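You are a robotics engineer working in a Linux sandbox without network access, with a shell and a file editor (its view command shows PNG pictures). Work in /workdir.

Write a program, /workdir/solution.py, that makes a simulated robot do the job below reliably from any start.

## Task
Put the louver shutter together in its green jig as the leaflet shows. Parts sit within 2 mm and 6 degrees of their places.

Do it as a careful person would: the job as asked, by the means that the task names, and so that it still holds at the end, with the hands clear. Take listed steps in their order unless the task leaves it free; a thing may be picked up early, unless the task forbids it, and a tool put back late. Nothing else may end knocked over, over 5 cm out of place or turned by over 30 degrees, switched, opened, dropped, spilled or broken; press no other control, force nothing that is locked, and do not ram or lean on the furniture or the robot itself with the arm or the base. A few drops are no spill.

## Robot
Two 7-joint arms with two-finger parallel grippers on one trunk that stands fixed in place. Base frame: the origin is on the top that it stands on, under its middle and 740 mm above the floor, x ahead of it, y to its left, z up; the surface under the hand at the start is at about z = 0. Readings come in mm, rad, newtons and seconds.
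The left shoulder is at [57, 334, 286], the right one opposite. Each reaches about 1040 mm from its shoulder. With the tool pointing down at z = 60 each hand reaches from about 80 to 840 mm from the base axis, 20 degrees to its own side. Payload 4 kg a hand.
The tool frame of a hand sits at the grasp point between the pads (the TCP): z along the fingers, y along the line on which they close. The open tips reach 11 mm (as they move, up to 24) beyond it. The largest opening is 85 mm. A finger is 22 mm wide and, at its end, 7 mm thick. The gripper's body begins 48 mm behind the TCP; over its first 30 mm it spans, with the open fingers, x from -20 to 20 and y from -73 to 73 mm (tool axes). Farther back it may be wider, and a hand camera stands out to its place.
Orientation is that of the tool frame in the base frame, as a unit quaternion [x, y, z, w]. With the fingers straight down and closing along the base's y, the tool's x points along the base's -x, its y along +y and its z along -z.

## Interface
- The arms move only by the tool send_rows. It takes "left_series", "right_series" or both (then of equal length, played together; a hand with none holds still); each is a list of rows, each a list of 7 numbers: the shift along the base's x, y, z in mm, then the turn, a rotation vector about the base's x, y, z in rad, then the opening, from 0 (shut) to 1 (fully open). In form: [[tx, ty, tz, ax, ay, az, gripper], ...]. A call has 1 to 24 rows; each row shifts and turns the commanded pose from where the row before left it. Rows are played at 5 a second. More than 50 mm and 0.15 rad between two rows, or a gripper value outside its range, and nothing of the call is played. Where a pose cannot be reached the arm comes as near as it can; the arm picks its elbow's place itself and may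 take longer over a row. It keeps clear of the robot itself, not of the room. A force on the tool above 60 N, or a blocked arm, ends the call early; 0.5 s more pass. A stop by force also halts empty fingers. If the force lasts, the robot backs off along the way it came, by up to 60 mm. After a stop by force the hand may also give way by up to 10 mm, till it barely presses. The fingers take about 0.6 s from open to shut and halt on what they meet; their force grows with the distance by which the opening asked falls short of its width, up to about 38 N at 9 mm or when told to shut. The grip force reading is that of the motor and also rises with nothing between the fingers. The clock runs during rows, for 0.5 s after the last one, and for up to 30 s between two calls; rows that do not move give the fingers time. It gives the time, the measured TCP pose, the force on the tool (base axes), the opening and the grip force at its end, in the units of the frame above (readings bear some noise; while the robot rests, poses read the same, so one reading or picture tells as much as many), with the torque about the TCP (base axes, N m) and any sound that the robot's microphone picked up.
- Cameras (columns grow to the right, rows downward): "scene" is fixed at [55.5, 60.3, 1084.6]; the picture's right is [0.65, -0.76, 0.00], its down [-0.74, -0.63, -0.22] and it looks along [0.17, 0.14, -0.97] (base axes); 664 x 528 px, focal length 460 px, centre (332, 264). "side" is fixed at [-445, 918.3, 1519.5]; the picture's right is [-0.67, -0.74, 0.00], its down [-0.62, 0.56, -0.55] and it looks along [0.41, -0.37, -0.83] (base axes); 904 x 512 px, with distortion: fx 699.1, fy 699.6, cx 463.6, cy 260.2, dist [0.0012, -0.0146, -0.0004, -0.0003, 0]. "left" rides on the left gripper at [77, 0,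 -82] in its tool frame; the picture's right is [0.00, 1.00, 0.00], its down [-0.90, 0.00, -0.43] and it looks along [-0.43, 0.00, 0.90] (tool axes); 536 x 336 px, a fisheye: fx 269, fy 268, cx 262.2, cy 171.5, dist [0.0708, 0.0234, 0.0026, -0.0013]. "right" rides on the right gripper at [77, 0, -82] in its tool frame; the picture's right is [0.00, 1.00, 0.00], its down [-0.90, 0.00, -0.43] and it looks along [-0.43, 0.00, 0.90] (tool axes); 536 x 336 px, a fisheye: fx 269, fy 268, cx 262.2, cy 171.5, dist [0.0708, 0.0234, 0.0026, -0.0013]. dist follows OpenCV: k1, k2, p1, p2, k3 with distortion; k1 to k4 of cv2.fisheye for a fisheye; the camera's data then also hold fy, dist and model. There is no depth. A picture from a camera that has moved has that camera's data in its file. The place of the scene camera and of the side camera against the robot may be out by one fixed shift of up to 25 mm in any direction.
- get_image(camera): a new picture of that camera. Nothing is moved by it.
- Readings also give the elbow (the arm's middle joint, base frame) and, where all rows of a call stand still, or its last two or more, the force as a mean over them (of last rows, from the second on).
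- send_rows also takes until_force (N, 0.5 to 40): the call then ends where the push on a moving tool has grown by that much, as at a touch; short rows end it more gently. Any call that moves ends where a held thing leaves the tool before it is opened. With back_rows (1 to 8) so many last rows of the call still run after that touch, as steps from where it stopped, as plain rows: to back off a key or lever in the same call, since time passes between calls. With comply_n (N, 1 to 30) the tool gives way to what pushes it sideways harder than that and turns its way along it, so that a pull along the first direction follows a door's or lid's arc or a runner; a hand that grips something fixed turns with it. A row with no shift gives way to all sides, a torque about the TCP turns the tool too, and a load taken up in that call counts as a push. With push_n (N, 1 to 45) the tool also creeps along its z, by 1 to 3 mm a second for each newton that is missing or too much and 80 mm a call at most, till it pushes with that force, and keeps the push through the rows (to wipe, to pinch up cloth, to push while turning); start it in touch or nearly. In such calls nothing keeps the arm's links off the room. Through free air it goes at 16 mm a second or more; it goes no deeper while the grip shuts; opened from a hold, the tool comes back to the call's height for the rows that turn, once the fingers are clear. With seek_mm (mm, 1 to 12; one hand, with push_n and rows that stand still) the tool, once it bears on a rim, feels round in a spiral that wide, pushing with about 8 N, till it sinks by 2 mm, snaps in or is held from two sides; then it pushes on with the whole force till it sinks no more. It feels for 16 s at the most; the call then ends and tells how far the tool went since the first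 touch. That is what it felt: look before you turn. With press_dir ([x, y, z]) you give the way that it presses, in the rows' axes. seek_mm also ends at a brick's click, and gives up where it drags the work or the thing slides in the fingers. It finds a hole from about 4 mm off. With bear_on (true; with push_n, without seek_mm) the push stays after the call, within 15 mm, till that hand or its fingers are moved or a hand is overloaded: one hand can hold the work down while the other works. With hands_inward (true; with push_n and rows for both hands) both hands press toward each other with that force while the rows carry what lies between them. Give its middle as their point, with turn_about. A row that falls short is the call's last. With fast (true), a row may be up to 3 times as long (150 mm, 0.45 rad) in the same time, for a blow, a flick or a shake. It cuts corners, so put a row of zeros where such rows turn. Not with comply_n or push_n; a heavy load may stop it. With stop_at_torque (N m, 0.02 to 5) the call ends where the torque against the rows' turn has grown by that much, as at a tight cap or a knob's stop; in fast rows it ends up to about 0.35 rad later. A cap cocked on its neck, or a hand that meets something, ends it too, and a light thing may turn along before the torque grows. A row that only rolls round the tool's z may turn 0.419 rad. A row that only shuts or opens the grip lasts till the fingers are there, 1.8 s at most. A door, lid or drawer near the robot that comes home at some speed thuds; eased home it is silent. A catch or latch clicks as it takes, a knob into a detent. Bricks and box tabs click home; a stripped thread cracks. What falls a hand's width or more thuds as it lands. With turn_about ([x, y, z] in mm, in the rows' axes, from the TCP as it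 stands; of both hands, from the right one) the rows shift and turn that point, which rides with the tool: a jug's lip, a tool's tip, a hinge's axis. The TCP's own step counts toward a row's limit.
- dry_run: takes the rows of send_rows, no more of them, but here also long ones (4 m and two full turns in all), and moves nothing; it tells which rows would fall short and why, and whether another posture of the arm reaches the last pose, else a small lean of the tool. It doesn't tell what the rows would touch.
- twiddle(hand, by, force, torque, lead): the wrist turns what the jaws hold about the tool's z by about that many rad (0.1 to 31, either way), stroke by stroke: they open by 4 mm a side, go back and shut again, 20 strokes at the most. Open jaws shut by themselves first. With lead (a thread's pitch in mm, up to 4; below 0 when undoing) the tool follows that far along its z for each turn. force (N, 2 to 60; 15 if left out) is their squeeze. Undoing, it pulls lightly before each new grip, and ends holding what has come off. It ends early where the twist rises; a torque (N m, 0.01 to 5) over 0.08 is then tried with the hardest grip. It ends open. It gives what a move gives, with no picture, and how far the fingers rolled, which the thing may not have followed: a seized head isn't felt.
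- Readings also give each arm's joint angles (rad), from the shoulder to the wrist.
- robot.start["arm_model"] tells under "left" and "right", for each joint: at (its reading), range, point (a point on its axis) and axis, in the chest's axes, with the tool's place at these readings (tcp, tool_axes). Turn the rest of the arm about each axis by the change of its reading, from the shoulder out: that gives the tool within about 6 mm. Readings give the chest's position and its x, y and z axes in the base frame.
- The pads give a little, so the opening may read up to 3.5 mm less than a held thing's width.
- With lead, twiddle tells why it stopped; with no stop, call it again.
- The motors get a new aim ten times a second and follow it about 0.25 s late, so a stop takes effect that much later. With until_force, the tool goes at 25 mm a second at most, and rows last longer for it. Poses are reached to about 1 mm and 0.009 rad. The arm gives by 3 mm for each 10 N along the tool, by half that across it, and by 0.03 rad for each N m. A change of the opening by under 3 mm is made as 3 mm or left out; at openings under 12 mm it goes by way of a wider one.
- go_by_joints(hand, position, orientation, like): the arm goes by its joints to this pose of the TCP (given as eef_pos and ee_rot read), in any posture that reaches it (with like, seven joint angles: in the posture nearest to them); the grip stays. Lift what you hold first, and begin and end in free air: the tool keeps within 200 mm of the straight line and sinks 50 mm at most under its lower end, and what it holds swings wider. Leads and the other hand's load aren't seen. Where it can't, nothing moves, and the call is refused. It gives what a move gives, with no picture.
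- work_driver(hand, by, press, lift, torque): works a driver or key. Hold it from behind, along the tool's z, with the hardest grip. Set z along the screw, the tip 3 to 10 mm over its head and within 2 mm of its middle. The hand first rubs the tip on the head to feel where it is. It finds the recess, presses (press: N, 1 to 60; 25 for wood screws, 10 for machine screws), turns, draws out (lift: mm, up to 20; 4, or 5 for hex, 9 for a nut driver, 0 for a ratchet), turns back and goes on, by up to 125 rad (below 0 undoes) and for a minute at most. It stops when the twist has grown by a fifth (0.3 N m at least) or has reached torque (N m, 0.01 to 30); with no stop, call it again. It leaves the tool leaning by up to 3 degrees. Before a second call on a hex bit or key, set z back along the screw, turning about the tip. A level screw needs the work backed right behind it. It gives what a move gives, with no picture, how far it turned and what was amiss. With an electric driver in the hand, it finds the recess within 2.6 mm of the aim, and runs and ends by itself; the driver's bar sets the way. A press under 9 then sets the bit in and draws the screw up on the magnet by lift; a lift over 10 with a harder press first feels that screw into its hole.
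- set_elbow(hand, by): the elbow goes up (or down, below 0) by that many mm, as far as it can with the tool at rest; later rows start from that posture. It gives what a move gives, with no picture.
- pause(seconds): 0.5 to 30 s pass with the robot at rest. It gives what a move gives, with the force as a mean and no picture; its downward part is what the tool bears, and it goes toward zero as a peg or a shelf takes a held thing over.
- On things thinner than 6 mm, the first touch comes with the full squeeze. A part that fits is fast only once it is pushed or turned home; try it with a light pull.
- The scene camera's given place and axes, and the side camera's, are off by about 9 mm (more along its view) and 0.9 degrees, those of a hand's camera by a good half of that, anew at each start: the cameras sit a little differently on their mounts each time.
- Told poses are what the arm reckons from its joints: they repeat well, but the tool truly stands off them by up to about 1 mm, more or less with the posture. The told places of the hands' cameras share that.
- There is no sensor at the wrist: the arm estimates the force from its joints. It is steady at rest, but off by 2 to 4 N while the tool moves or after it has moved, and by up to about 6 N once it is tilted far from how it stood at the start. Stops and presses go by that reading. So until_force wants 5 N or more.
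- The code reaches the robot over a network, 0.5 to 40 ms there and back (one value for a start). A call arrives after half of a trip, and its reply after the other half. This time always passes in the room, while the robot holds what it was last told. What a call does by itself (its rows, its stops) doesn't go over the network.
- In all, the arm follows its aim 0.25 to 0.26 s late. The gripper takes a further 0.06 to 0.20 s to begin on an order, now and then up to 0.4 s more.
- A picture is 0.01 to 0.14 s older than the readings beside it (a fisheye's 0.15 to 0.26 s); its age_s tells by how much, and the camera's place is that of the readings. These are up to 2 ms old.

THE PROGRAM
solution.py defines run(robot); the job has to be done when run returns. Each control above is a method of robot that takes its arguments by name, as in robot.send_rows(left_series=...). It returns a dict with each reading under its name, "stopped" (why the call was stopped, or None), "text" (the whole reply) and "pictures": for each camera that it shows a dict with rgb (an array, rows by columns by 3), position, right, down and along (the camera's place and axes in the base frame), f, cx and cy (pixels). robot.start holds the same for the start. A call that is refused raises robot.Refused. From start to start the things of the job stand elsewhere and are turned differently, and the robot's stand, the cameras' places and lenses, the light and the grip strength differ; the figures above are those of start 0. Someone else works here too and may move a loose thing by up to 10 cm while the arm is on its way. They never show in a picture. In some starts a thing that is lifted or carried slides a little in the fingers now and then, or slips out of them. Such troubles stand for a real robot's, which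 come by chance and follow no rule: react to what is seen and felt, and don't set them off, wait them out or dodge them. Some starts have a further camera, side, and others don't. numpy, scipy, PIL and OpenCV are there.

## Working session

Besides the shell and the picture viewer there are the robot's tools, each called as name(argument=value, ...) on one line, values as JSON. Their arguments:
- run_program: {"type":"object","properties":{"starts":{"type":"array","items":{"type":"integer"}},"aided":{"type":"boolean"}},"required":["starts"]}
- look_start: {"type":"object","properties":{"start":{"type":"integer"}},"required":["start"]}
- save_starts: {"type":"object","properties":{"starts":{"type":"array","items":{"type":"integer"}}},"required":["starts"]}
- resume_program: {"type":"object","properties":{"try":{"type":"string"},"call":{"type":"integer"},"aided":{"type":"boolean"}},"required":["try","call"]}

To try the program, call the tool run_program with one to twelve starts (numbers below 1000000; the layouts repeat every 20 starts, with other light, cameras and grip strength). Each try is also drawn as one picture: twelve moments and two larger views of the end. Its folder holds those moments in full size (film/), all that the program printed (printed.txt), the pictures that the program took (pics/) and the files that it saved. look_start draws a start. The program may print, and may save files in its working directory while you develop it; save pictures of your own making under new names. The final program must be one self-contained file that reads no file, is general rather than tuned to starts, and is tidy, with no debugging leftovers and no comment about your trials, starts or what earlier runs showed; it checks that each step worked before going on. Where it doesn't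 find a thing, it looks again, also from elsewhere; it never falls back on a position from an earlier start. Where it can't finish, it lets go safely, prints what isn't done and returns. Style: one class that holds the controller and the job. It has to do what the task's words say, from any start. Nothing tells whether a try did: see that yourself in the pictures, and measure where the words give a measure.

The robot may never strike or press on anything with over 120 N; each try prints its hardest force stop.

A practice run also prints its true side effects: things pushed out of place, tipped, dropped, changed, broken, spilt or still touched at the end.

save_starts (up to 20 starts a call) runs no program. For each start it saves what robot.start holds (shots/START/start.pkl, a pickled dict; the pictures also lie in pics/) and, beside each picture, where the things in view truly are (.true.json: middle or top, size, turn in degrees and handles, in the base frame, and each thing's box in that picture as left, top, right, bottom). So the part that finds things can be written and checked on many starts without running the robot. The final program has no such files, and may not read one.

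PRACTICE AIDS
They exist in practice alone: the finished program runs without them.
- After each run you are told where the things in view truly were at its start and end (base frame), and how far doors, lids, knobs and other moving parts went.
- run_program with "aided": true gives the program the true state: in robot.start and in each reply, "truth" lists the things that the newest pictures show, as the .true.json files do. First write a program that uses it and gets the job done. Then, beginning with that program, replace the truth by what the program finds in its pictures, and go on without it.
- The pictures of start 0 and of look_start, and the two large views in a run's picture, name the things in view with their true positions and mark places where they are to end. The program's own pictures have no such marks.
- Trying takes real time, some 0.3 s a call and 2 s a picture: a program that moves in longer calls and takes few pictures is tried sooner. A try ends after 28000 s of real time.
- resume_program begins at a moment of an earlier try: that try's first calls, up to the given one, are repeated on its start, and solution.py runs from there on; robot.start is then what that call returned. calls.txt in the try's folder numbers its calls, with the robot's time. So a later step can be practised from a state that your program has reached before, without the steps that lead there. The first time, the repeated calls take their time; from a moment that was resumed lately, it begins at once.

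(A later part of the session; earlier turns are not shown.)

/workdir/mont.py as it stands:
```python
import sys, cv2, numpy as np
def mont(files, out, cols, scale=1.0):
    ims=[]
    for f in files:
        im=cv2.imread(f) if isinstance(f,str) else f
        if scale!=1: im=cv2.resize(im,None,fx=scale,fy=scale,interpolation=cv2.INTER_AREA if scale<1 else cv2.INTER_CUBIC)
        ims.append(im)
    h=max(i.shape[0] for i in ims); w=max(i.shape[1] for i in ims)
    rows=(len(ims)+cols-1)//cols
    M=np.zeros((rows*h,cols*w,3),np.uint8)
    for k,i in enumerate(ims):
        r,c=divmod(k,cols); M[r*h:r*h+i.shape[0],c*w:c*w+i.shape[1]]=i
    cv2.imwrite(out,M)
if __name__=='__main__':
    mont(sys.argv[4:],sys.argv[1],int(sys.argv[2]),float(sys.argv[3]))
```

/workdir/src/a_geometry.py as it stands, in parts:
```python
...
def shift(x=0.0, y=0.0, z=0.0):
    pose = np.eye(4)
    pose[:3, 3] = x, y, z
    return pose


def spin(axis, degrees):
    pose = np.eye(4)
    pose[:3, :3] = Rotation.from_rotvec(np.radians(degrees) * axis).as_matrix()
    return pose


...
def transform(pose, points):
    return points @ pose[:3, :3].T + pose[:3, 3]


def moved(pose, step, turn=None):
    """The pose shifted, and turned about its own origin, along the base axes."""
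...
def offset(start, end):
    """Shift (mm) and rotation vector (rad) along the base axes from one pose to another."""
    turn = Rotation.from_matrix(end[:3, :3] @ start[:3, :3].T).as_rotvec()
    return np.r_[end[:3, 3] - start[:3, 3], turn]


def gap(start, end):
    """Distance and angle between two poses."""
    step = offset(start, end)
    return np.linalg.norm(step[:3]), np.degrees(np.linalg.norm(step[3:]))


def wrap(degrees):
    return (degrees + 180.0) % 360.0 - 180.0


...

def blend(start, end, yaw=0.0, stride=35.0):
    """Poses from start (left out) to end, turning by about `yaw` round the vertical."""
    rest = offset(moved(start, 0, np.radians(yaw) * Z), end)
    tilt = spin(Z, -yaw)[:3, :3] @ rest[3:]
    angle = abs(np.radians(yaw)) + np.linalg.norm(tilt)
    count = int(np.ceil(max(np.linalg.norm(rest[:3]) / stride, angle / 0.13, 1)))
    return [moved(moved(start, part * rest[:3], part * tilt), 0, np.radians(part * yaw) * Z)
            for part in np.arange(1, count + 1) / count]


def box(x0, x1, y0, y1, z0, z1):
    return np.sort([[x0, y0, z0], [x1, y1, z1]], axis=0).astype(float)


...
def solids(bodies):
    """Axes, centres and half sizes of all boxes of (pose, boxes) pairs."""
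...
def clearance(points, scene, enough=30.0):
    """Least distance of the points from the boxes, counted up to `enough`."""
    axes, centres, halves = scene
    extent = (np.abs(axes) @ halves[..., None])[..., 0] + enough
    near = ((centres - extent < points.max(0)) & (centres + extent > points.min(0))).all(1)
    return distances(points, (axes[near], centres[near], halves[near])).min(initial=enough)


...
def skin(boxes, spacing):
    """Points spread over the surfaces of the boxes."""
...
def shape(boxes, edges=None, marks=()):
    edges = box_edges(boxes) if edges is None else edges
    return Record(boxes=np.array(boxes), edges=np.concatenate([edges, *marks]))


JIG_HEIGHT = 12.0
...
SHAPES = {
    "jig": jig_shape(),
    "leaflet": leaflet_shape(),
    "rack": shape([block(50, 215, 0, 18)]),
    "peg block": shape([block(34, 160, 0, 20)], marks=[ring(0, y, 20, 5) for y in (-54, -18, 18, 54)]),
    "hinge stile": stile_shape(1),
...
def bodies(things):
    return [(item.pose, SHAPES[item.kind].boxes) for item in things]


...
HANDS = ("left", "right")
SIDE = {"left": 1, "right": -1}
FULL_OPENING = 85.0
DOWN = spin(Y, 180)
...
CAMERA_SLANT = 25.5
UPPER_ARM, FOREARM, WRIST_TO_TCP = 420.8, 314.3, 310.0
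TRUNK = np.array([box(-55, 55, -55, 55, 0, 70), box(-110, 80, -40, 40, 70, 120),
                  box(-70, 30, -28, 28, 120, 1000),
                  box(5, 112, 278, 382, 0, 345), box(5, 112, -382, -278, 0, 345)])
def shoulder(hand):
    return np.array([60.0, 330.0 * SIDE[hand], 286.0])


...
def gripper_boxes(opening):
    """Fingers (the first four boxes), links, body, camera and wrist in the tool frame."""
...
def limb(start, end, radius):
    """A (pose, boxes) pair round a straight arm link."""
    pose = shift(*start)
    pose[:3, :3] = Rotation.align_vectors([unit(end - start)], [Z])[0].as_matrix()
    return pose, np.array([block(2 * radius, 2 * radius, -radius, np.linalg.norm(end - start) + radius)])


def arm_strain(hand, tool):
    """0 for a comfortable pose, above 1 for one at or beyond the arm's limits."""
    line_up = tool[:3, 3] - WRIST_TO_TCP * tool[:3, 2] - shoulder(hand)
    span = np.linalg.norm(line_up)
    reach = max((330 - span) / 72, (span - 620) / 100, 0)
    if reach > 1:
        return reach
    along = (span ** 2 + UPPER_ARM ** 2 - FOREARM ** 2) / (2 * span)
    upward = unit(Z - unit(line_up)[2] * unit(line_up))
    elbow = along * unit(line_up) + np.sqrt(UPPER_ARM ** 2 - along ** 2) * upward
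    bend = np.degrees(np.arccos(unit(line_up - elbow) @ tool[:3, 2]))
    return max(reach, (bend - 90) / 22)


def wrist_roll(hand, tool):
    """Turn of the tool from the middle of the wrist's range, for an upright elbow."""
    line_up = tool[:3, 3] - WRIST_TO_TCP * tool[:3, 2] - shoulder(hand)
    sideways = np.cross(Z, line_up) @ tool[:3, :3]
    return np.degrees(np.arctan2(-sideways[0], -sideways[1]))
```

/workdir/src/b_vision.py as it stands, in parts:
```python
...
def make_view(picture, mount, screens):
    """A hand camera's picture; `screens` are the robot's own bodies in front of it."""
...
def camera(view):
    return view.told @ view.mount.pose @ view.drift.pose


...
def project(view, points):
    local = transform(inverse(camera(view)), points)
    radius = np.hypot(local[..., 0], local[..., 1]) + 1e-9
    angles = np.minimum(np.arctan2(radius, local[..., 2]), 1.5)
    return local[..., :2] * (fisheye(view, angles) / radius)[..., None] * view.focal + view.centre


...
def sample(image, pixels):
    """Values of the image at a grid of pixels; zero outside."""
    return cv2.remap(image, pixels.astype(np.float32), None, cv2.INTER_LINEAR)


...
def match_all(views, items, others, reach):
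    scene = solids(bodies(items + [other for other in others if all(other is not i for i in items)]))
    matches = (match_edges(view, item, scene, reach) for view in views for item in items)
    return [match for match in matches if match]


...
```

View /workdir/v/a.png

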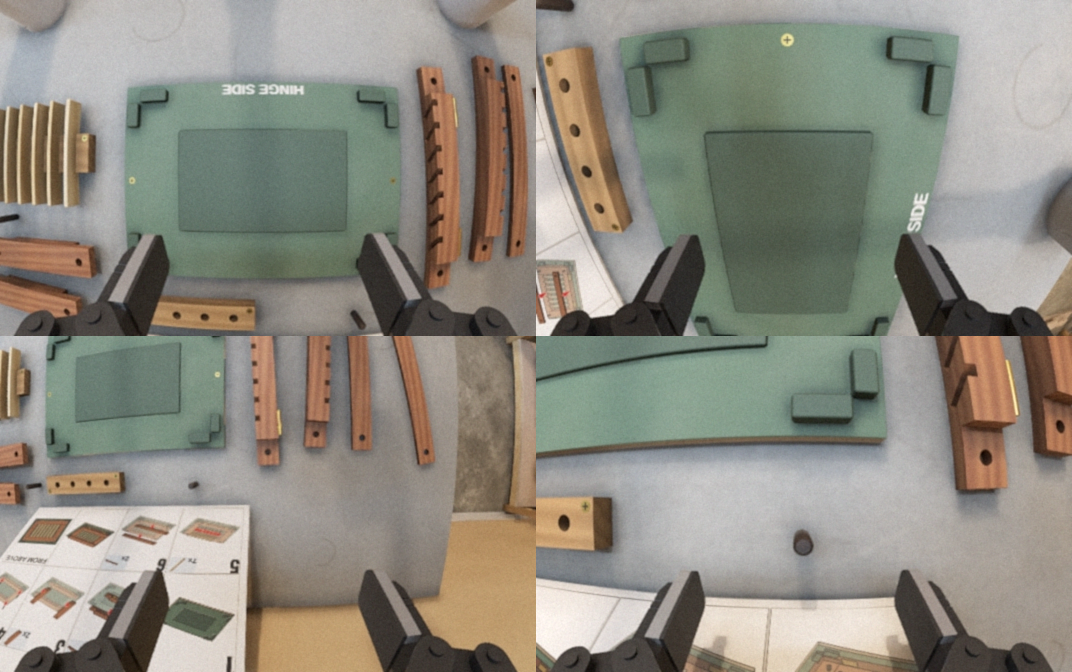

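```bash
cd /workdir; cat > src/c_detect.py <<'E'


# ---------------------------------------------------------------- finding things

CELL = 2.0


def log_colours(view):
    logs = np.log(cv2.GaussianBlur(view.rgb, (0, 0), 0.7) + 6)
    return np.dstack([logs[..., 0] - logs[..., 1], logs[..., 2] - logs[..., 1], logs.mean(2)])


def table_colour(views):
    """The grey table's colour in the pictures of one camera."""
    colours = np.concatenate([log_colours(view)[view.clear > 0.99][::7] for view in views])
    grey = (np.abs(colours[:, :2] - [0.04, -0.06]) < 0.15).all(1) & (colours[:, 2] > np.log(70))
    return np.median(colours[grey], axis=0)


def colour_mask(view, colour):
    """How surely each pixel has the named colour, from 0 to 1."""
    red, blue, light = np.moveaxis(log_colours(view) - view.mount.table, 2, 0)
    margins = {"green": (-red - 0.08, -red - blue - 0.15),
               "red": (red - 0.18, red + 0.7 * blue - 0.09),
               "tan": (-blue - 0.15, 0.05 - red - 0.7 * blue, red + 0.02),
               "dark": ((-light - 0.7) / 4, 0.25 - np.abs(red))}[colour]
    return np.clip(0.5 + np.min(margins, axis=0) / 0.08, 0, 1).astype(np.float32)


def overhead(views, colour, heights, area):
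    """A map of the table: how surely the views agree on that colour at all the heights."""
    grid = np.stack(np.meshgrid(*[np.arange(*span, CELL) for span in area], indexing="ij"), -1)
    masks = [np.dstack([colour_mask(view, colour) * view.clear, view.clear]) for view in views]
    layers = []
    for height in heights:
        points = np.dstack([grid, np.full(grid.shape[:2], height)])
        total = np.zeros(grid.shape)
        for view, mask in zip(views, masks):
            nearness = 300 ** 2 / ((points - camera(view)[:3, 3]) ** 2).sum(2, keepdims=True)
            total += sample(mask, project(view, points)) * nearness ** 2
        layers.append(total[..., 0] / (total[..., 1] + 0.002))
    return np.min(layers, axis=0).astype(np.float32) ** 2


def find_patches(chart, area, length, width, border, least):
    """Planar poses of the rectangles that stand out in a map, the clearest first."""
    reach = int(np.hypot(length, width) / 2 / CELL + border)
    grid = np.stack(np.mgrid[-reach:reach + 1, -reach:reach + 1], -1) * CELL
    yaws = np.arange(0, 180, max(2.0, 500 / length))
    best, best_yaw = np.zeros_like(chart), np.zeros_like(chart)
    for yaw in yaws:
        outside = (np.abs(grid @ spin(Z, yaw)[:2, :2]) - [length / 2, width / 2]).max(2)
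        inner = np.clip(0.5 - outside / CELL, 0, 1)
        around = np.clip(0.5 - (outside - border) / CELL, 0, 1) - inner
        score = cv2.filter2D(chart, -1, inner / inner.sum() - around / around.sum(),
                             borderType=cv2.BORDER_CONSTANT)
        best_yaw[score > best] = yaw
        best = np.maximum(best, score)
    peaks = np.argwhere((best == maximum_filter(best, int(max(width, 14) / CELL) | 1)) & (best > least))
    return [(best[i, j], shift(area[0][0] + i * CELL, area[1][0] + j * CELL) @ spin(Z, best_yaw[i, j]))
            for i, j in sorted(peaks, key=lambda peak: -best[tuple(peak)])]
E
cat > src/e_class.py <<'E'


# ---------------------------------------------------------------- the controller and the job

TABLE_AREA = ((0, 780), (-660, 800))
SURVEY_HEIGHT = 320.0
SURVEY_STATIONS = ((480, 140, 250), (230, 60, 180), (300, 330, 100), (520, 480, 180), (330, 610, 260))
ROLL_LIMIT = 168.0
MAX_ROWS = 24


class ShutterAssembly:
    """Builds the shutter; a step that cannot be done raises RuntimeError."""

    def __init__(self, robot):
        self.robot = robot
        self.reading = robot.start
        self.opening = {hand: FULL_OPENING for hand in HANDS}
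        self.mount = {hand: Record(pose=np.eye(4), table=None) for hand in HANDS}
        self.roll_sense = {hand: np.sign(np.dot(arm["axis"][6], arm["tool_axes"][2]))
                           for hand, arm in robot.start["arm_model"].items() if hand in HANDS}
        self.held = {hand: None for hand in HANDS}
        self.things = []
        self.jig = None

    # ------------------------------------------------------------ moving

    def tool(self, hand):
        pose = shift(*self.reading[hand + "_eef_pos"])
        pose[:3, :3] = Rotation.from_quat(self.reading[hand + "_ee_rot"]).as_matrix()
        return pose

    def rows(self, hand, poses):
        share = self.opening[hand] / FULL_OPENING
        return [[*offset(a, b).tolist(), share] for a, b in zip([self.tool(hand)] + poses, poses)]

    def follow(self, hand, poses, **options):
        """Play the poses; tells whether the tool arrived without a stop."""
        rows = self.rows(hand, poses)
        for first in range(0, len(rows), MAX_ROWS):
            series = rows[first:first + MAX_ROWS]
            self.reading = self.robot.send_rows(**{hand + "_series": series}, **options)
            distance, angle = gap(self.tool(hand), poses[first + len(series) - 1])
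            if self.reading["stopped"] or distance > 8 or angle > 4:
                return False
        return True

    def arm_bodies(self, hand):
        tool, elbow = self.tool(hand), np.array(self.reading[hand + "_elbow"])
        return [(tool, gripper_boxes(self.reading[hand + "_width"])), limb(shoulder(hand), elbow, 55),
                limb(elbow, transform(tool, -WRIST_TO_TCP * Z), 50)]

    def obstacles(self, hand, but=None):
        """Everything that this hand and its load have to keep clear of."""
        other = HANDS[hand == "left"]
        things = [item for item in self.things if item is not but]
        return solids(bodies(things) + self.arm_bodies(other) + [(np.eye(4), TRUNK), (np.eye(4), TABLE)])

    def passable(self, hand, path, points, scene, margin):
        """Whether the arm can follow the path while the points keep their distance."""
        rolls = np.unwrap([wrist_roll(hand, pose) for pose in [self.tool(hand)] + path], period=360)
        joint = self.roll_sense[hand] * np.degrees(self.reading[hand + "_joint angles"][6])
        rolls += 360 * round((joint - rolls[0]) / 360)
        return (np.abs(rolls).max() <= max(ROLL_LIMIT, abs(rolls[0])) + 10
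                and all(arm_strain(hand, pose) < 1.05 for pose in path)
                and all(clearance(transform(pose, points), scene) > margin for pose in path))

    def route(self, hand, goal):
        """A free path to the goal, as low and as direct as the room allows; None without one."""
        start, scene = self.tool(hand), self.obstacles(hand)
        points = skin(gripper_boxes(self.opening[hand]), 14)
        if self.held[hand]:
            load = self.held[hand]
            points = np.r_[points, transform(load.grip, skin(SHAPES[load.kind].boxes, 9))]
        margin = min(14, *(clearance(transform(pose, points), scene) - 2 for pose in (start, goal)))
        turn = Rotation.from_matrix(goal[:3, :3] @ start[:3, :3].T).as_quat()
        short = wrap(2 * np.degrees(np.arctan2(turn[2], turn[3])))
        for height, ahead, yaw in itertools.product((0, 110, 170, 240, 330, 420), (None, 340, 430),
                                                    (short, short - np.copysign(360, short))):
            above, over = (moved(pose, max(height - pose[2, 3], 0) * Z) for pose in (start, goal))
            across = blend(above, over, yaw)
            if ahead:
                middle = across[len(across) // 2]
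                detour = (ahead - middle[0, 3]) * X
                across = blend(above, over, yaw, steps=len(across) + int(abs(detour[0]) / 18) + 2)
                across = [moved(pose, detour * np.sin(np.pi * (k + 1) / len(across)))
                          for k, pose in enumerate(across)]
            path = blend(start, above) + across + blend(over, goal)
            if self.passable(hand, path, points, scene, margin):
                return path
        return None

    def travel(self, hand, goal):
        path = self.route(hand, goal)
        if path is None:
            raise RuntimeError(f"the {hand} hand has no free way to {goal[:3, 3].round()}")
        if not self.follow(hand, path + [goal] * 2):
            raise RuntimeError(f"the {hand} hand did not get through: {self.reading['stopped']}")

    def park(self, hand):
        rest = shift(330, 520 * SIDE[hand], SURVEY_HEIGHT) @ spin(Z, 200 * SIDE[hand]) @ DOWN
        if gap(self.tool(hand), rest)[0] > 120:
            self.travel(hand, rest)

    # ------------------------------------------------------------ looking

    def picture(self, hand):
        picture = self.robot.get_image(camera=hand)["pictures"][hand]
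        own = gripper_boxes(self.reading[hand + "_width"])[:-BOXES_BEHIND_CAMERA]
        screens = [(self.tool(hand), own), (np.eye(4), TRUNK)] + self.arm_bodies(HANDS[hand == "left"])
        screens += bodies([item for item in self.things if item.kind == "leaflet"])
        return make_view(picture, self.mount[hand], screens)

    def sweep(self):
        """Pictures of the whole table from both hands."""
        views = []
        for hand in HANDS:
            self.park(HANDS[hand == "left"])
            for x, y, yaw in SURVEY_STATIONS:
                side = SIDE[hand]
                self.travel(hand, shift(x, y * side, SURVEY_HEIGHT) @ spin(Z, yaw * side) @ DOWN)
                views.append(self.picture(hand))
        return views

    def survey(self):
        for hand in HANDS:
            tool = self.tool(hand)
            self.follow(hand, blend(tool, moved(tool, max(SURVEY_HEIGHT - tool[2, 3], 0) * Z)))
        views = self.sweep()
        for mount in self.mount.values():
            mount.table = table_colour([view for view in views if view.mount is mount])
        found = find_patches(overhead(views, "green", [JIG_HEIGHT], TABLE_AREA), TABLE_AREA, 344, 238, 30, 0.4)
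        x, y = found[0][1][:2, 3]
        print("jig", found[0][0], x, y)
        for hand in HANDS[::-1]:
            self.park(HANDS[hand == "left"])
            centre = np.array([x, y, 0])
            home = np.degrees(np.arctan2(*(shoulder(hand) - centre)[1::-1]))
            for turn, height in ((-110, 200), (0, 150), (110, 200)):
                self.travel(hand, shift(x, y, height) @ spin(Z, home + turn) @ DOWN)
                views.append(self.picture(hand))
        return views

    def run(self):
        self.survey()
E
cat > src/z_run.py <<'E'


def run(robot):
    ShutterAssembly(robot).run()
E
python3 - <<'E'
import re
p='/workdir/src/a_geometry.py'; s=open(p).read()
s=s.replace('''def blend(start, end, yaw=0.0, stride=35.0):
    """Poses from start (left out) to end, turning by about `yaw` round the vertical."""''','''def blend(start, end, yaw=0.0, stride=35.0, steps=1):
    """Poses from start (left out) to end, turning by about `yaw` round the vertical."""''')
s=s.replace("angle / 0.13, 1)))","angle / 0.13, steps)))")
s=s.replace('''UPPER_ARM, FOREARM''','''BOXES_BEHIND_CAMERA = 5
TABLE = np.array([box(-400, 1200, -1200, 1200, -100, 0)])
UPPER_ARM, FOREARM''',1)
s=s.replace("reach = max((330 - span) / 72, (span - 620) / 100, 0)","reach = max((330 - span) / 72, (span - 620) / 100, (220 - np.hypot(*line_up[:2])) / 100, 0)")
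open(p,'w').write(s)
E
cat > src/dev.py <<'E'


# ======== development harness (not part of the final file)
import pickle as _pickle, time as _time, traceback as _tb


class _Recorder:
    def __init__(s, robot):
        s._r = robot; s.start = robot.start; s.Refused = robot.Refused; s.n = 0; s.t0 = _time.time()
        s._f = open('replies.pkl', 'wb'); s._dump('start', {}, robot.start)

    def _dump(s, name, kw, r):
        if isinstance(r, dict):
            r = dict(r)
            r['pictures'] = {k: dict(p, rgb=cv2.imencode('.png', p['rgb'])[1]) for k, p in (r.get('pictures') or {}).items() if k in HANDS}
        _pickle.dump((name, kw, r), s._f); s._f.flush()

    def __getattr__(s, name):
        f = getattr(s._r, name)
        def call(**kw):
            try:
                r = f(**kw)
            except s.Refused as e:
                s._dump(name, kw, 'REFUSED ' + str(e)); print('REFUSED', name, e); raise
            s.n += 1; s._dump(name, kw, r)
            if r.get('stopped'): print('   [%d] stopped:' % s.n, r['stopped'])
            return r
        return call


def run(robot):
    rec = _Recorder(robot)
    job = ShutterAssembly(rec)
    try:
        job.run()
    except Exception:
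        print(_tb.format_exc())
    print('calls', rec.n, 'real', round(_time.time() - rec.t0), 'cpu', round(_time.process_time()), 'robot t', job.reading['t'])
E
cat > build.py <<'E'
import sys,glob
parts=sorted(glob.glob('/workdir/src/[a-y]_*.py'))
mode=sys.argv[1] if len(sys.argv)>1 else 'dev'
parts+=['/workdir/src/z_run.py'] if mode=='final' else ['/workdir/src/dev.py']+sys.argv[2:]
open('/workdir/solution.py','w').write(''.join(open(p).read() for p in parts))
E
cat > lib.py <<'E'
import glob,pickle,sys,time
for _p in sorted(glob.glob('/workdir/src/[a-y]_*.py')): exec(compile(open(_p).read(),_p,'exec'))
np.set_printoptions(precision=2,suppress=True,linewidth=170)
def load(run):
    out=[]; f=open(glob.glob(f'/workdir/runs/{run}*/replies.pkl')[0],'rb')
    while True:
        try: n,kw,r=pickle.load(f)
        except EOFError: return out
        if isinstance(r,dict):
            for p in r['pictures'].values(): p['rgb']=cv2.imdecode(p['rgb'],1)
        out.append((n,kw,r))
class End(Exception): pass
class Replay:
    class Refused(Exception): pass
    def __init__(s,run,stop=None): s.log=load(run); s.start=s.log[0][2]; s.n=0; s.stop=stop
    def __getattr__(s,name):
        def call(**kw):
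            if s.n+1>=len(s.log) or s.n==s.stop: raise End()
            s.n+=1; n,k,r=s.log[s.n]
            if n!=name: raise End(f'diverged at {s.n}: {n} vs {name}')
            if isinstance(r,str): raise s.Refused(r)
            return r
        return call
def pv(p):
    return '(%.1f %.1f %.1f | %.1f %.1f %.1f)'%(*p[:3,3],*Rotation.from_matrix(p[:3,:3]).as_euler('xyz',degrees=True))
def draw(view,items,others=(),s=2,crop=None):
    im=cv2.resize(view.rgb[...,::-1].astype(np.uint8),None,fx=s,fy=s,interpolation=cv2.INTER_CUBIC)
    edge=cv2.Canny(cv2.resize((view.clear>.99).astype(np.uint8)*255,None,fx=s,fy=s),50,100)>0; im[edge]=(255,0,0)
    for m in match_all([view],list(items),list(others),2):
        px=project(view,transform(m.item.pose,m.points))
        for a,w,e in zip(px,m.weights,m.error):
            cv2.circle(im,tuple(np.round((a+.5)*s-.5).astype(int)),1 if s>2 else 0,(0,255,255) if w>0 and abs(e)<1.2 else (255,0,255),-1)
    return im
E
python3 build.py; python3 -c "import solution"
```

```text
(no output)
```

run_program(starts=[0,3], aided=true)

```text
start 0: the program ran to its end; ended at 92 s after 41 calls; force stops 0; side effects: none; picture: runs/007_start0/film.png
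truly, at the start (base frame, mm): hinge stile middle [205.0, 453.0, 14.0], turned 174.0 degrees; plain stile middle [284.0, 532.0, 14.0], turned 177.0 degrees; shutter rail middle [339.0, -200.0, 14.0], turned 176.0 degrees; cover strip middle [277.0, 590.0, 5.0], turned 0.0 degrees; shutter rail middle [520.0, -81.0, 14.0], turned -79.0 degrees; cover strip middle [319.0, 653.0, 5.0], turned 0.0 degrees; corner peg middle [336.0, -14.0, 19.0], turned 83.0 degrees; corner peg middle [262.0, 12.0, 19.0], turned 154.0 degrees; corner peg middle [366.0, -59.0, 19.0], turned 104.0 degrees; corner peg middle [349.0, 18.0, 19.0], turned -73.0 degrees; louver slat middle [202.0, -26.0, 22.0], turned -90.0 degrees; louver slat middle [202.0, -54.0, 22.0], turned -90.0 degrees; louver slat middle [202.0, -82.0, 22.0], turned -90.0 degrees; louver slat middle [202.0, -110.0, 22.0], turned -90.0 degrees; louver slat middle [202.0, -138.0, 22.0], turned -90.0 degrees; louver slat middle [202.0, -166.0, 22.0], turned -90.0 degrees
truly, at the end (base frame, mm): hinge stile middle [205.0, 453.0, 14.0], turned 174.0 degrees; plain stile middle [284.0, 532.0, 14.0], turned 177.0 degrees; shutter rail middle [339.0, -200.0, 14.0], turned 176.0 degrees; cover strip middle [277.0, 590.0, 5.0], turned 0.0 degrees; shutter rail middle [520.0, -81.0, 14.0], turned -79.0 degrees; cover strip middle [319.0, 653.0, 5.0], turned 0.0 degrees; corner peg middle [336.0, -14.0, 19.0], turned 83.0 degrees; corner peg middle [262.0, 12.0, 19.0], turned 154.0 degrees; corner peg middle [366.0, -59.0, 19.0], turned 104.0 degrees; corner peg middle [349.0, 18.0, 19.0], turned -73.0 degrees; louver slat middle [202.0, -26.0, 22.0], turned -90.0 degrees; louver slat middle [202.0, -54.0, 22.0], turned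 -90.0 degrees; louver slat middle [202.0, -82.0, 22.0], turned -90.0 degrees; louver slat middle [202.0, -110.0, 22.0], turned -90.0 degrees; louver slat middle [202.0, -138.0, 22.0], turned -90.0 degrees; louver slat middle [202.0, -166.0, 22.0], turned -90.0 degrees
jig 0.9016502 238.0 222.0
calls 41 real 43 cpu 4 robot t 91.8

start 3: the program ran to its end; ended at 91 s after 40 calls; force stops 0; side effects: none; picture: runs/007_start3/film.png
truly, at the start (base frame, mm): hinge stile middle [335.0, 257.0, 14.0], turned -177.0 degrees; plain stile middle [306.0, 343.0, 14.0], turned 178.0 degrees; shutter rail middle [445.0, -295.0, 14.0], turned 1.0 degrees; cover strip middle [308.0, 415.0, 5.0], turned 1.0 degrees; shutter rail middle [515.0, -327.0, 14.0], turned -3.0 degrees; cover strip middle [330.0, 515.0, 5.0], turned 12.0 degrees; corner peg middle [515.0, 141.0, 19.0], turned -10.0 degrees; corner peg middle [654.0, -231.0, 19.0], turned -62.0 degrees; corner peg middle [507.0, -185.0, 19.0], turned 98.0 degrees; corner peg middle [395.0, -353.0, 19.0], turned 39.0 degrees; louver slat middle [302.0, -226.0, 22.0], turned -90.0 degrees; louver slat middle [302.0, -254.0, 22.0], turned -90.0 degrees; louver slat middle [302.0, -282.0, 22.0], turned -90.0 degrees; louver slat middle [302.0, -310.0, 22.0], turned -90.0 degrees; louver slat middle [302.0, -338.0, 22.0], turned -90.0 degrees; louver slat middle [302.0, -366.0, 22.0], turned -90.0 degrees
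truly, at the end (base frame, mm): hinge stile middle [335.0, 257.0, 14.0], turned -177.0 degrees; plain stile middle [306.0, 343.0, 14.0], turned 178.0 degrees; shutter rail middle [445.0, -295.0, 14.0], turned 1.0 degrees; cover strip middle [308.0, 415.0, 5.0], turned 1.0 degrees; shutter rail middle [515.0, -327.0, 14.0], turned -3.0 degrees; cover strip middle [330.0, 515.0, 5.0], turned 12.0 degrees; corner peg middle [515.0, 141.0, 19.0], turned -10.0 degrees; corner peg middle [654.0, -231.0, 19.0], turned -62.0 degrees; corner peg middle [507.0, -185.0, 19.0], turned 98.0 degrees; corner peg middle [395.0, -353.0, 19.0], turned 39.0 degrees; louver slat middle [302.0, -226.0, 22.0], turned -90.0 degrees; louver slat middle [302.0, -254.0, 22.0], turned -90.0 degrees; louver slat middle [302.0, -282.0, 22.0], turned -90.0 degrees; louver slat middle [302.0, -310.0, 22.0], turned -90.0 degrees; louver slat middle [302.0, -338.0, 22.0], turned -90.0 degrees; louver slat middle [302.0, -366.0, 22.0], turned -90.0 degrees
jig 0.887675 338.0 20.0
calls 40 real 42 cpu 4 robot t 90.6
```

run_program(starts=[24,10,32,16,31,7], aided=true)

```text
start 24: the program ran to its end; ended at 88 s after 40 calls; force stops 0; side effects: none; picture: runs/008_start24/film.png
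truly, at the start (base frame, mm): hinge stile middle [301.0, 343.0, 14.0], turned 175.0 degrees; plain stile middle [330.0, 412.0, 14.0], turned -179.0 degrees; shutter rail middle [370.0, -267.0, 14.0], turned -4.0 degrees; cover strip middle [268.0, 518.0, 5.0], turned -3.0 degrees; shutter rail middle [515.0, -272.0, 14.0], turned -177.0 degrees; cover strip middle [316.0, 591.0, 5.0], turned -2.0 degrees; corner peg middle [193.0, -77.0, 19.0], turned -52.0 degrees; corner peg middle [430.0, 165.0, 5.0], turned -90.0 degrees; corner peg middle [507.0, -129.0, 19.0], turned 65.0 degrees; corner peg middle [426.0, -87.0, 19.0], turned -100.0 degrees; louver slat middle [252.0, -126.0, 22.0], turned -90.0 degrees; louver slat middle [252.0, -154.0, 22.0], turned -90.0 degrees; louver slat middle [252.0, -182.0, 22.0], turned -90.0 degrees; louver slat middle [252.0, -210.0, 22.0], turned -90.0 degrees; louver slat middle [252.0, -238.0, 22.0], turned -90.0 degrees; louver slat middle [252.0, -266.0, 22.0], turned -90.0 degrees
truly, at the end (base frame, mm): hinge stile middle [301.0, 343.0, 14.0], turned 175.0 degrees; plain stile middle [330.0, 412.0, 14.0], turned -179.0 degrees; shutter rail middle [370.0, -267.0, 14.0], turned -4.0 degrees; cover strip middle [268.0, 518.0, 5.0], turned -3.0 degrees; shutter rail middle [515.0, -272.0, 14.0], turned -177.0 degrees; cover strip middle [316.0, 591.0, 5.0], turned -2.0 degrees; corner peg middle [193.0, -77.0, 19.0], turned -52.0 degrees; corner peg middle [430.0, 165.0, 5.0], turned -90.0 degrees; corner peg middle [507.0, -129.0, 19.0], turned 65.0 degrees; corner peg middle [426.0, -87.0, 19.0], turned -100.0 degrees; louver slat middle [252.0, -126.0, 22.0], turned -90.0 degrees; louver slat middle [252.0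, -154.0, 22.0], turned -90.0 degrees; louver slat middle [252.0, -182.0, 22.0], turned -90.0 degrees; louver slat middle [252.0, -210.0, 22.0], turned -90.0 degrees; louver slat middle [252.0, -238.0, 22.0], turned -90.0 degrees; louver slat middle [252.0, -266.0, 22.0], turned -90.0 degrees
jig 0.92455673 286.0 120.0
calls 40 real 49 cpu 4 robot t 87.7

start 10: the program ran to its end; ended at 90 s after 40 calls; force stops 0; side effects: none; picture: runs/008_start10/film.png
truly, at the start (base frame, mm): hinge stile middle [377.0, 255.0, 14.0], turned -180.0 degrees; plain stile middle [404.0, 327.0, 14.0], turned -176.0 degrees; shutter rail middle [414.0, -325.0, 14.0], turned 5.0 degrees; cover strip middle [377.0, 390.0, 5.0], turned 0.0 degrees; shutter rail middle [616.0, -295.0, 14.0], turned 47.0 degrees; cover strip middle [267.0, 510.0, 5.0], turned -10.0 degrees; corner peg middle [344.0, 200.0, 19.0], turned 132.0 degrees; corner peg middle [489.0, 76.0, 19.0], turned -99.0 degrees; corner peg middle [483.0, 103.0, 5.0], turned -91.0 degrees; corner peg middle [511.0, 122.0, 19.0], turned -14.0 degrees; louver slat middle [302.0, -226.0, 22.0], turned -90.0 degrees; louver slat middle [302.0, -254.0, 22.0], turned -90.0 degrees; louver slat middle [302.0, -282.0, 22.0], turned -90.0 degrees; louver slat middle [302.0, -310.0, 22.0], turned -90.0 degrees; louver slat middle [302.0, -338.0, 22.0], turned -90.0 degrees; louver slat middle [302.0, -366.0, 22.0], turned -90.0 degrees
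truly, at the end (base frame, mm): hinge stile middle [377.0, 255.0, 14.0], turned -180.0 degrees; plain stile middle [404.0, 327.0, 14.0], turned -176.0 degrees; shutter rail middle [414.0, -325.0, 14.0], turned 5.0 degrees; cover strip middle [377.0, 390.0, 5.0], turned 0.0 degrees; shutter rail middle [616.0, -295.0, 14.0], turned 47.0 degrees; cover strip middle [267.0, 510.0, 5.0], turned -10.0 degrees; corner peg middle [344.0, 200.0, 19.0], turned 132.0 degrees; corner peg middle [489.0, 76.0, 19.0], turned -99.0 degrees; corner peg middle [483.0, 103.0, 5.0], turned -91.0 degrees; corner peg middle [511.0, 122.0, 19.0], turned -14.0 degrees; louver slat middle [302.0, -226.0, 22.0], turned -90.0 degrees; louver slat middle [302.0, -254.0, 22.0], turned -90.0 degrees; louver slat middle [302.0, -282.0, 22.0], turned -90.0 degrees; louver slat middle [302.0, -310.0, 22.0], turned -90.0 degrees; louver slat middle [302.0, -338.0, 22.0], turned -90.0 degrees; louver slat middle [302.0, -366.0, 22.0], turned -90.0 degrees
jig 0.88527524 344.0 22.0
calls 40 real 47 cpu 4 robot t 89.8

start 32: the program ran to its end; ended at 89 s after 40 calls; force stops 0; side effects: none; picture: runs/008_start32/film.png
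truly, at the start (base frame, mm): hinge stile middle [351.0, 442.0, 14.0], turned -177.0 degrees; plain stile middle [344.0, 512.0, 14.0], turned -178.0 degrees; shutter rail middle [431.0, -93.0, 14.0], turned -7.0 degrees; cover strip middle [379.0, 577.0, 5.0], turned 1.0 degrees; shutter rail middle [504.0, -110.0, 14.0], turned 0.0 degrees; cover strip middle [352.0, 671.0, 5.0], turned 165.0 degrees; corner peg middle [469.0, 185.0, 5.0], turned 31.0 degrees; corner peg middle [573.0, -62.0, 19.0], turned 64.0 degrees; corner peg middle [494.0, 299.0, 19.0], turned 81.0 degrees; corner peg middle [512.0, 26.0, 19.0], turned 116.0 degrees; louver slat middle [302.0, -26.0, 22.0], turned -90.0 degrees; louver slat middle [302.0, -54.0, 22.0], turned -90.0 degrees; louver slat middle [302.0, -82.0, 22.0], turned -90.0 degrees; louver slat middle [302.0, -110.0, 22.0], turned -90.0 degrees; louver slat middle [302.0, -138.0, 22.0], turned -90.0 degrees; louver slat middle [302.0, -166.0, 22.0], turned -90.0 degrees
truly, at the end (base frame, mm): hinge stile middle [351.0, 442.0, 14.0], turned -177.0 degrees; plain stile middle [344.0, 512.0, 14.0], turned -178.0 degrees; shutter rail middle [431.0, -93.0, 14.0], turned -7.0 degrees; cover strip middle [379.0, 577.0, 5.0], turned 1.0 degrees; shutter rail middle [504.0, -110.0, 14.0], turned 0.0 degrees; cover strip middle [352.0, 671.0, 5.0], turned 165.0 degrees; corner peg middle [469.0, 185.0, 5.0], turned 31.0 degrees; corner peg middle [573.0, -62.0, 19.0], turned 64.0 degrees; corner peg middle [494.0, 299.0, 19.0], turned 81.0 degrees; corner peg middle [512.0, 26.0, 19.0], turned 116.0 degrees; louver slat middle [302.0, -26.0, 22.0], turned -90.0 degrees; louver slat middle [302.0, -54.0, 22.0], turned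 -90.0 degrees; louver slat middle [302.0, -82.0, 22.0], turned -90.0 degrees; louver slat middle [302.0, -110.0, 22.0], turned -90.0 degrees; louver slat middle [302.0, -138.0, 22.0], turned -90.0 degrees; louver slat middle [302.0, -166.0, 22.0], turned -90.0 degrees
jig 0.93911695 338.0 218.0
calls 40 real 50 cpu 4 robot t 89.3

start 16: the program ran to its end; ended at 91 s after 40 calls; force stops 0; side effects: none; picture: runs/008_start16/film.png
truly, at the start (base frame, mm): hinge stile middle [169.0, 228.0, 14.0], turned -173.0 degrees; plain stile middle [268.0, 302.0, 14.0], turned 179.0 degrees; shutter rail middle [427.0, -360.0, 14.0], turned -2.0 degrees; cover strip middle [493.0, 393.0, 5.0], turned -15.0 degrees; shutter rail middle [523.0, -352.0, 14.0], turned -11.0 degrees; cover strip middle [461.0, 528.0, 5.0], turned 178.0 degrees; corner peg middle [487.0, 79.0, 19.0], turned 30.0 degrees; corner peg middle [381.0, -159.0, 19.0], turned 53.0 degrees; corner peg middle [511.0, -222.0, 19.0], turned -168.0 degrees; corner peg middle [210.0, -5.0, 19.0], turned 113.0 degrees; louver slat middle [302.0, -226.0, 22.0], turned -90.0 degrees; louver slat middle [302.0, -254.0, 22.0], turned -90.0 degrees; louver slat middle [302.0, -282.0, 22.0], turned -90.0 degrees; louver slat middle [302.0, -310.0, 22.0], turned -90.0 degrees; louver slat middle [302.0, -338.0, 22.0], turned -90.0 degrees; louver slat middle [302.0, -366.0, 22.0], turned -90.0 degrees
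truly, at the end (base frame, mm): hinge stile middle [169.0, 228.0, 14.0], turned -173.0 degrees; plain stile middle [268.0, 302.0, 14.0], turned 179.0 degrees; shutter rail middle [427.0, -360.0, 14.0], turned -2.0 degrees; cover strip middle [493.0, 393.0, 5.0], turned -15.0 degrees; shutter rail middle [523.0, -352.0, 14.0], turned -11.0 degrees; cover strip middle [461.0, 528.0, 5.0], turned 178.0 degrees; corner peg middle [487.0, 79.0, 19.0], turned 30.0 degrees; corner peg middle [381.0, -159.0, 19.0], turned 53.0 degrees; corner peg middle [511.0, -222.0, 19.0], turned -168.0 degrees; corner peg middle [210.0, -5.0, 19.0], turned 113.0 degrees; louver slat middle [302.0, -226.0, 22.0], turned -90.0 degrees; louver slat middle [302.0, -254.0, 22.0], turned -90.0 degrees; louver slat middle [302.0, -282.0, 22.0], turned -90.0 degrees; louver slat middle [302.0, -310.0, 22.0], turned -90.0 degrees; louver slat middle [302.0, -338.0, 22.0], turned -90.0 degrees; louver slat middle [302.0, -366.0, 22.0], turned -90.0 degrees
jig 0.8952637 336.0 26.0
calls 40 real 49 cpu 4 robot t 91.0

start 31: the program ran to its end; ended at 91 s after 40 calls; force stops 0; side effects: none; picture: runs/008_start31/film.png
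truly, at the start (base frame, mm): hinge stile middle [247.0, 180.0, 14.0], turned -178.0 degrees; plain stile middle [258.0, 258.0, 14.0], turned -172.0 degrees; shutter rail middle [378.0, -437.0, 14.0], turned 167.0 degrees; cover strip middle [270.0, 338.0, 5.0], turned -179.0 degrees; shutter rail middle [561.0, -377.0, 14.0], turned 41.0 degrees; cover strip middle [372.0, 432.0, 5.0], turned -11.0 degrees; corner peg middle [452.0, -35.0, 19.0], turned 84.0 degrees; corner peg middle [418.0, 27.0, 19.0], turned -56.0 degrees; corner peg middle [446.0, 25.0, 19.0], turned -161.0 degrees; corner peg middle [93.0, -75.0, 19.0], turned -176.0 degrees; louver slat middle [252.0, -276.0, 22.0], turned -90.0 degrees; louver slat middle [252.0, -304.0, 22.0], turned -90.0 degrees; louver slat middle [252.0, -332.0, 22.0], turned -90.0 degrees; louver slat middle [252.0, -360.0, 22.0], turned -90.0 degrees; louver slat middle [252.0, -388.0, 22.0], turned -90.0 degrees; louver slat middle [252.0, -416.0, 22.0], turned -90.0 degrees
truly, at the end (base frame, mm): hinge stile middle [247.0, 180.0, 14.0], turned -178.0 degrees; plain stile middle [258.0, 258.0, 14.0], turned -172.0 degrees; shutter rail middle [378.0, -437.0, 14.0], turned 167.0 degrees; cover strip middle [270.0, 338.0, 5.0], turned -179.0 degrees; shutter rail middle [561.0, -377.0, 14.0], turned 41.0 degrees; cover strip middle [372.0, 432.0, 5.0], turned -11.0 degrees; corner peg middle [452.0, -35.0, 19.0], turned 84.0 degrees; corner peg middle [418.0, 27.0, 19.0], turned -56.0 degrees; corner peg middle [446.0, 25.0, 19.0], turned -161.0 degrees; corner peg middle [93.0, -75.0, 19.0], turned -176.0 degrees; louver slat middle [252.0, -276.0, 22.0], turned -90.0 degrees; louver slat middle [252.0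, -304.0, 22.0], turned -90.0 degrees; louver slat middle [252.0, -332.0, 22.0], turned -90.0 degrees; louver slat middle [252.0, -360.0, 22.0], turned -90.0 degrees; louver slat middle [252.0, -388.0, 22.0], turned -90.0 degrees; louver slat middle [252.0, -416.0, 22.0], turned -90.0 degrees
jig 0.86659026 292.0 -28.0
calls 40 real 47 cpu 4 robot t 91.2

start 7: the program ran to its end; ended at 51 s after 25 calls; force stops 0; side effects: none; picture: runs/008_start7/film.png
truly, at the start (base frame, mm): hinge stile middle [240.0, 230.0, 14.0], turned -169.0 degrees; plain stile middle [338.0, 316.0, 14.0], turned 180.0 degrees; shutter rail middle [432.0, -308.0, 14.0], turned 1.0 degrees; cover strip middle [470.0, 389.0, 5.0], turned 6.0 degrees; shutter rail middle [503.0, -351.0, 14.0], turned -1.0 degrees; cover strip middle [439.0, 493.0, 5.0], turned 10.0 degrees; corner peg middle [469.0, 29.0, 19.0], turned -77.0 degrees; corner peg middle [518.0, 109.0, 19.0], turned -77.0 degrees; corner peg middle [453.0, -184.0, 19.0], turned 112.0 degrees; corner peg middle [630.0, -310.0, 19.0], turned 146.0 degrees; louver slat middle [302.0, -226.0, 22.0], turned -90.0 degrees; louver slat middle [302.0, -254.0, 22.0], turned -90.0 degrees; louver slat middle [302.0, -282.0, 22.0], turned -90.0 degrees; louver slat middle [302.0, -310.0, 22.0], turned -90.0 degrees; louver slat middle [302.0, -338.0, 22.0], turned -90.0 degrees; louver slat middle [302.0, -366.0, 22.0], turned -90.0 degrees
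truly, at the end (base frame, mm): hinge stile middle [240.0, 230.0, 14.0], turned -169.0 degrees; plain stile middle [338.0, 316.0, 14.0], turned 180.0 degrees; shutter rail middle [432.0, -308.0, 14.0], turned 1.0 degrees; cover strip middle [470.0, 389.0, 5.0], turned 6.0 degrees; shutter rail middle [503.0, -351.0, 14.0], turned -1.0 degrees; cover strip middle [439.0, 493.0, 5.0], turned 10.0 degrees; corner peg middle [469.0, 29.0, 19.0], turned -77.0 degrees; corner peg middle [518.0, 109.0, 19.0], turned -77.0 degrees; corner peg middle [453.0, -184.0, 19.0], turned 112.0 degrees; corner peg middle [630.0, -310.0, 19.0], turned 146.0 degrees; louver slat middle [302.0, -226.0, 22.0], turned -90.0 degrees; louver slat middle [302.0, -254.0, 22.0], turned -90.0 degrees; louver slat middle [302.0, -282.0, 22.0], turned -90.0 degrees; louver slat middle [302.0, -310.0, 22.0], turned -90.0 degrees; louver slat middle [302.0, -338.0, 22.0], turned -90.0 degrees; louver slat middle [302.0, -366.0, 22.0], turned -90.0 degrees
Traceback (most recent call last):
  File "solution.py", line 720, in run
    job.run()
    ~~~~~~~^^
  File "solution.py", line 685, in run
    self.survey()
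    ~~~~~~~~~~~^^
  File "solution.py", line 673, in survey
    x, y = found[0][1][:2, 3]
           ~~~~~^^^
IndexError: list index out of range

calls 25 real 29 cpu 3 robot t 51.0
```

```bash
cd /workdir; python3 mont.py v/a.png 4 0.75 $(ls runs/007_start0/pics/*.png | grep -v 000_ | head -16)
```

```text
(no output)
```

View /workdir/v/a.png

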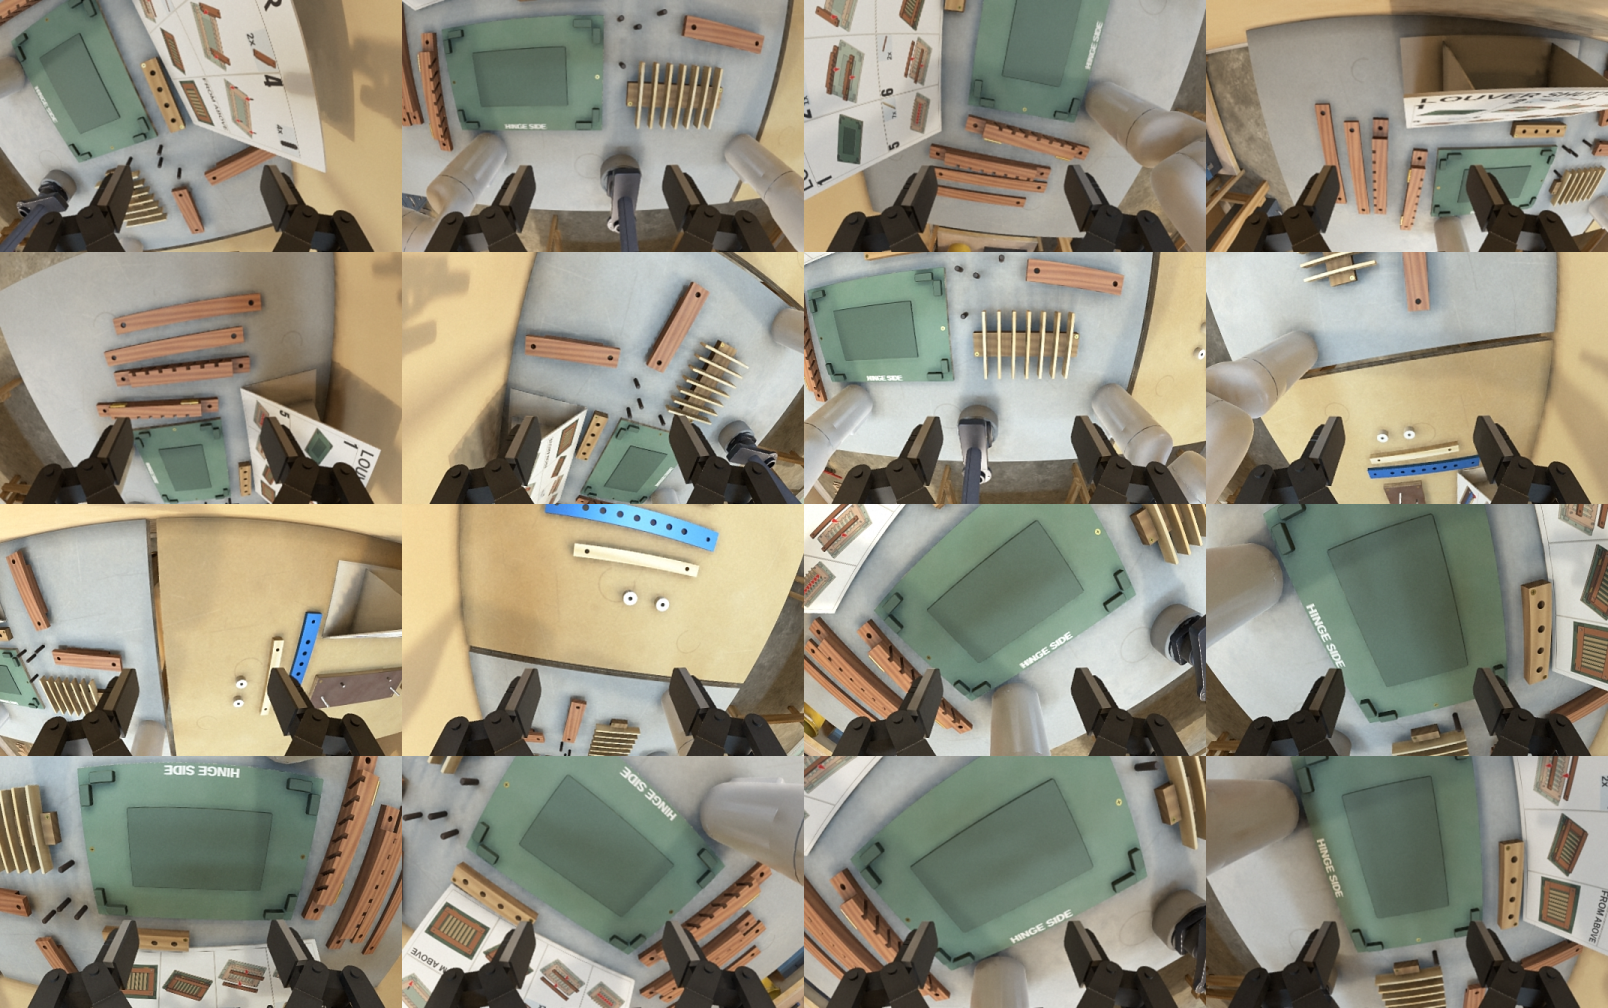

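```bash
cd /workdir; python3 mont.py v/a.png 5 0.55 $(ls runs/008_start7/pics/*.png | grep -v 000_ | head -10)
cat > t1.py <<'E'
from lib import *
for run in ['008_start7','007_start0','008_start24']:
    job=ShutterAssembly(Replay(run))
    for hand in HANDS:
        tool = job.tool(hand); job.follow(hand, blend(tool, moved(tool, max(SURVEY_HEIGHT - tool[2, 3], 0) * Z)))
    V=job.sweep()
    print(run,[table_colour([v for v in V if v.mount is m]) for m in job.mount.values()])
    t=job.robot.start
    for v in V:
        c=log_colours(v); J={'008_start7':(337,20),'007_start0':(237,220),'008_start24':(287,120)}[run]
        g=np.stack(np.meshgrid(np.arange(-100,100,10),np.arange(-150,150,10),[12]),-1)[:,:,0]+[*J,0]
        px=project(v,g); ok=sample(v.clear,px)>.99
        print('  ',table_colour([v]), np.median(sample(c,px)[ok],0) if ok.sum()>10 else None, c.reshape(-1,3).mean(0))
E
python3 t1.py
```

```text
008_start7 [array([ 0.03, -0.1 ,  5.06], dtype=float32), array([ 0.  , -0.  ,  5.56], dtype=float32)]
   [ 0.02 -0.09  5.2 ] [-0.16 -0.18  4.82] [ 0.04 -0.15  4.89]
   [ 0.01 -0.08  5.12] [-0.15 -0.19  4.7 ] [ 0.05 -0.17  4.76]
   [ 0.03 -0.1   5.07] None [ 0.1  -0.18  4.88]
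   [ 0.03 -0.11  4.96] [-0.16 -0.18  4.76] [ 0.09 -0.2   4.68]
   [ 0.04 -0.11  5.03] [-0.16 -0.2   4.87] [ 0.13 -0.24  4.74]
   [ 0.   -0.    5.56] [-0.   -0.    5.56] [ 0.03 -0.05  5.45]
   [ 0.   -0.    5.56] [-0.   -0.03  5.55] [ 0.04 -0.08  5.41]
   [ 0.   -0.    5.56] None [ 0.02 -0.04  5.47]
   [ 0.   -0.    5.56] [-0.04 -0.05  5.52] [ 0.02 -0.05  5.45]
   [ 0.   -0.    5.56] [-0.   -0.    5.56] [ 0.03 -0.06  5.46]
007_start0 [array([ 0.01, -0.04,  5.12], dtype=float32), array([-0.02, -0.02,  5.26], dtype=float32)]
   [ 0.01 -0.04  5.21] [-0.16 -0.12  4.77] [ 0.05 -0.14  4.87]
   [-0.   -0.03  5.09] [-0.17 -0.13  4.71] [ 0.03 -0.11  4.81]
   [ 0.01 -0.04  5.18] [-0.17 -0.1   4.74] [ 0.04 -0.11  4.85]
   [ 0.03 -0.06  5.08] [-0.17 -0.13  4.83] [ 0.09 -0.17  4.76]
   [ 0.02 -0.05  5.08] [-0.18 -0.13  4.76] [ 0.09 -0.16  4.81]
   [-0.03 -0.01  5.23] [-0.19 -0.13  4.77] [ 0.05 -0.14  4.96]
   [-0.03 -0.02  5.27] [-0.19 -0.13  4.89] [ 0.01 -0.11  4.99]
   [-0.02 -0.02  5.27] None [ 0.05 -0.15  5.02]
   [-0.02 -0.02  5.29] [-0.19 -0.12  5.08] [ 0.08 -0.2   5.02]
   [ 0.   -0.05  5.22] None [ 0.07 -0.2   5.05]
008_start24 [array([ 0.03, -0.03,  5.08], dtype=float32), array([ 0.03, -0.05,  5.12], dtype=float32)]
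   [ 0.03 -0.03  5.28] [-0.14 -0.1   4.91] [ 0.05 -0.09  4.97]
   [ 0.01 -0.01  5.21] [-0.15 -0.11  4.83] [ 0.04 -0.09  4.87]
   [ 0.03 -0.02  5.05] [-0.15 -0.1   4.84] [ 0.08 -0.11  4.85]
   [ 0.04 -0.04  5.04] [-0.17 -0.1   4.84] [ 0.09 -0.12  4.81]
   [ 0.04 -0.04  4.98] [-0.17 -0.1   4.81] [ 0.11 -0.14  4.76]
   [ 0.03 -0.05  5.16] [-0.15 -0.15  4.78] [ 0.09 -0.15  4.89]
   [ 0.03 -0.05  5.19] [-0.14 -0.15  4.83] [ 0.06 -0.15  4.84]
   [ 0.02 -0.04  5.09] None [ 0.11 -0.16  4.87]
   [ 0.02 -0.05  5.09] [-0.15 -0.15  4.76] [ 0.11 -0.2   4.87]
   [ 0.03 -0.06  5.15] None [ 0.13 -0.23  5.  ]
```

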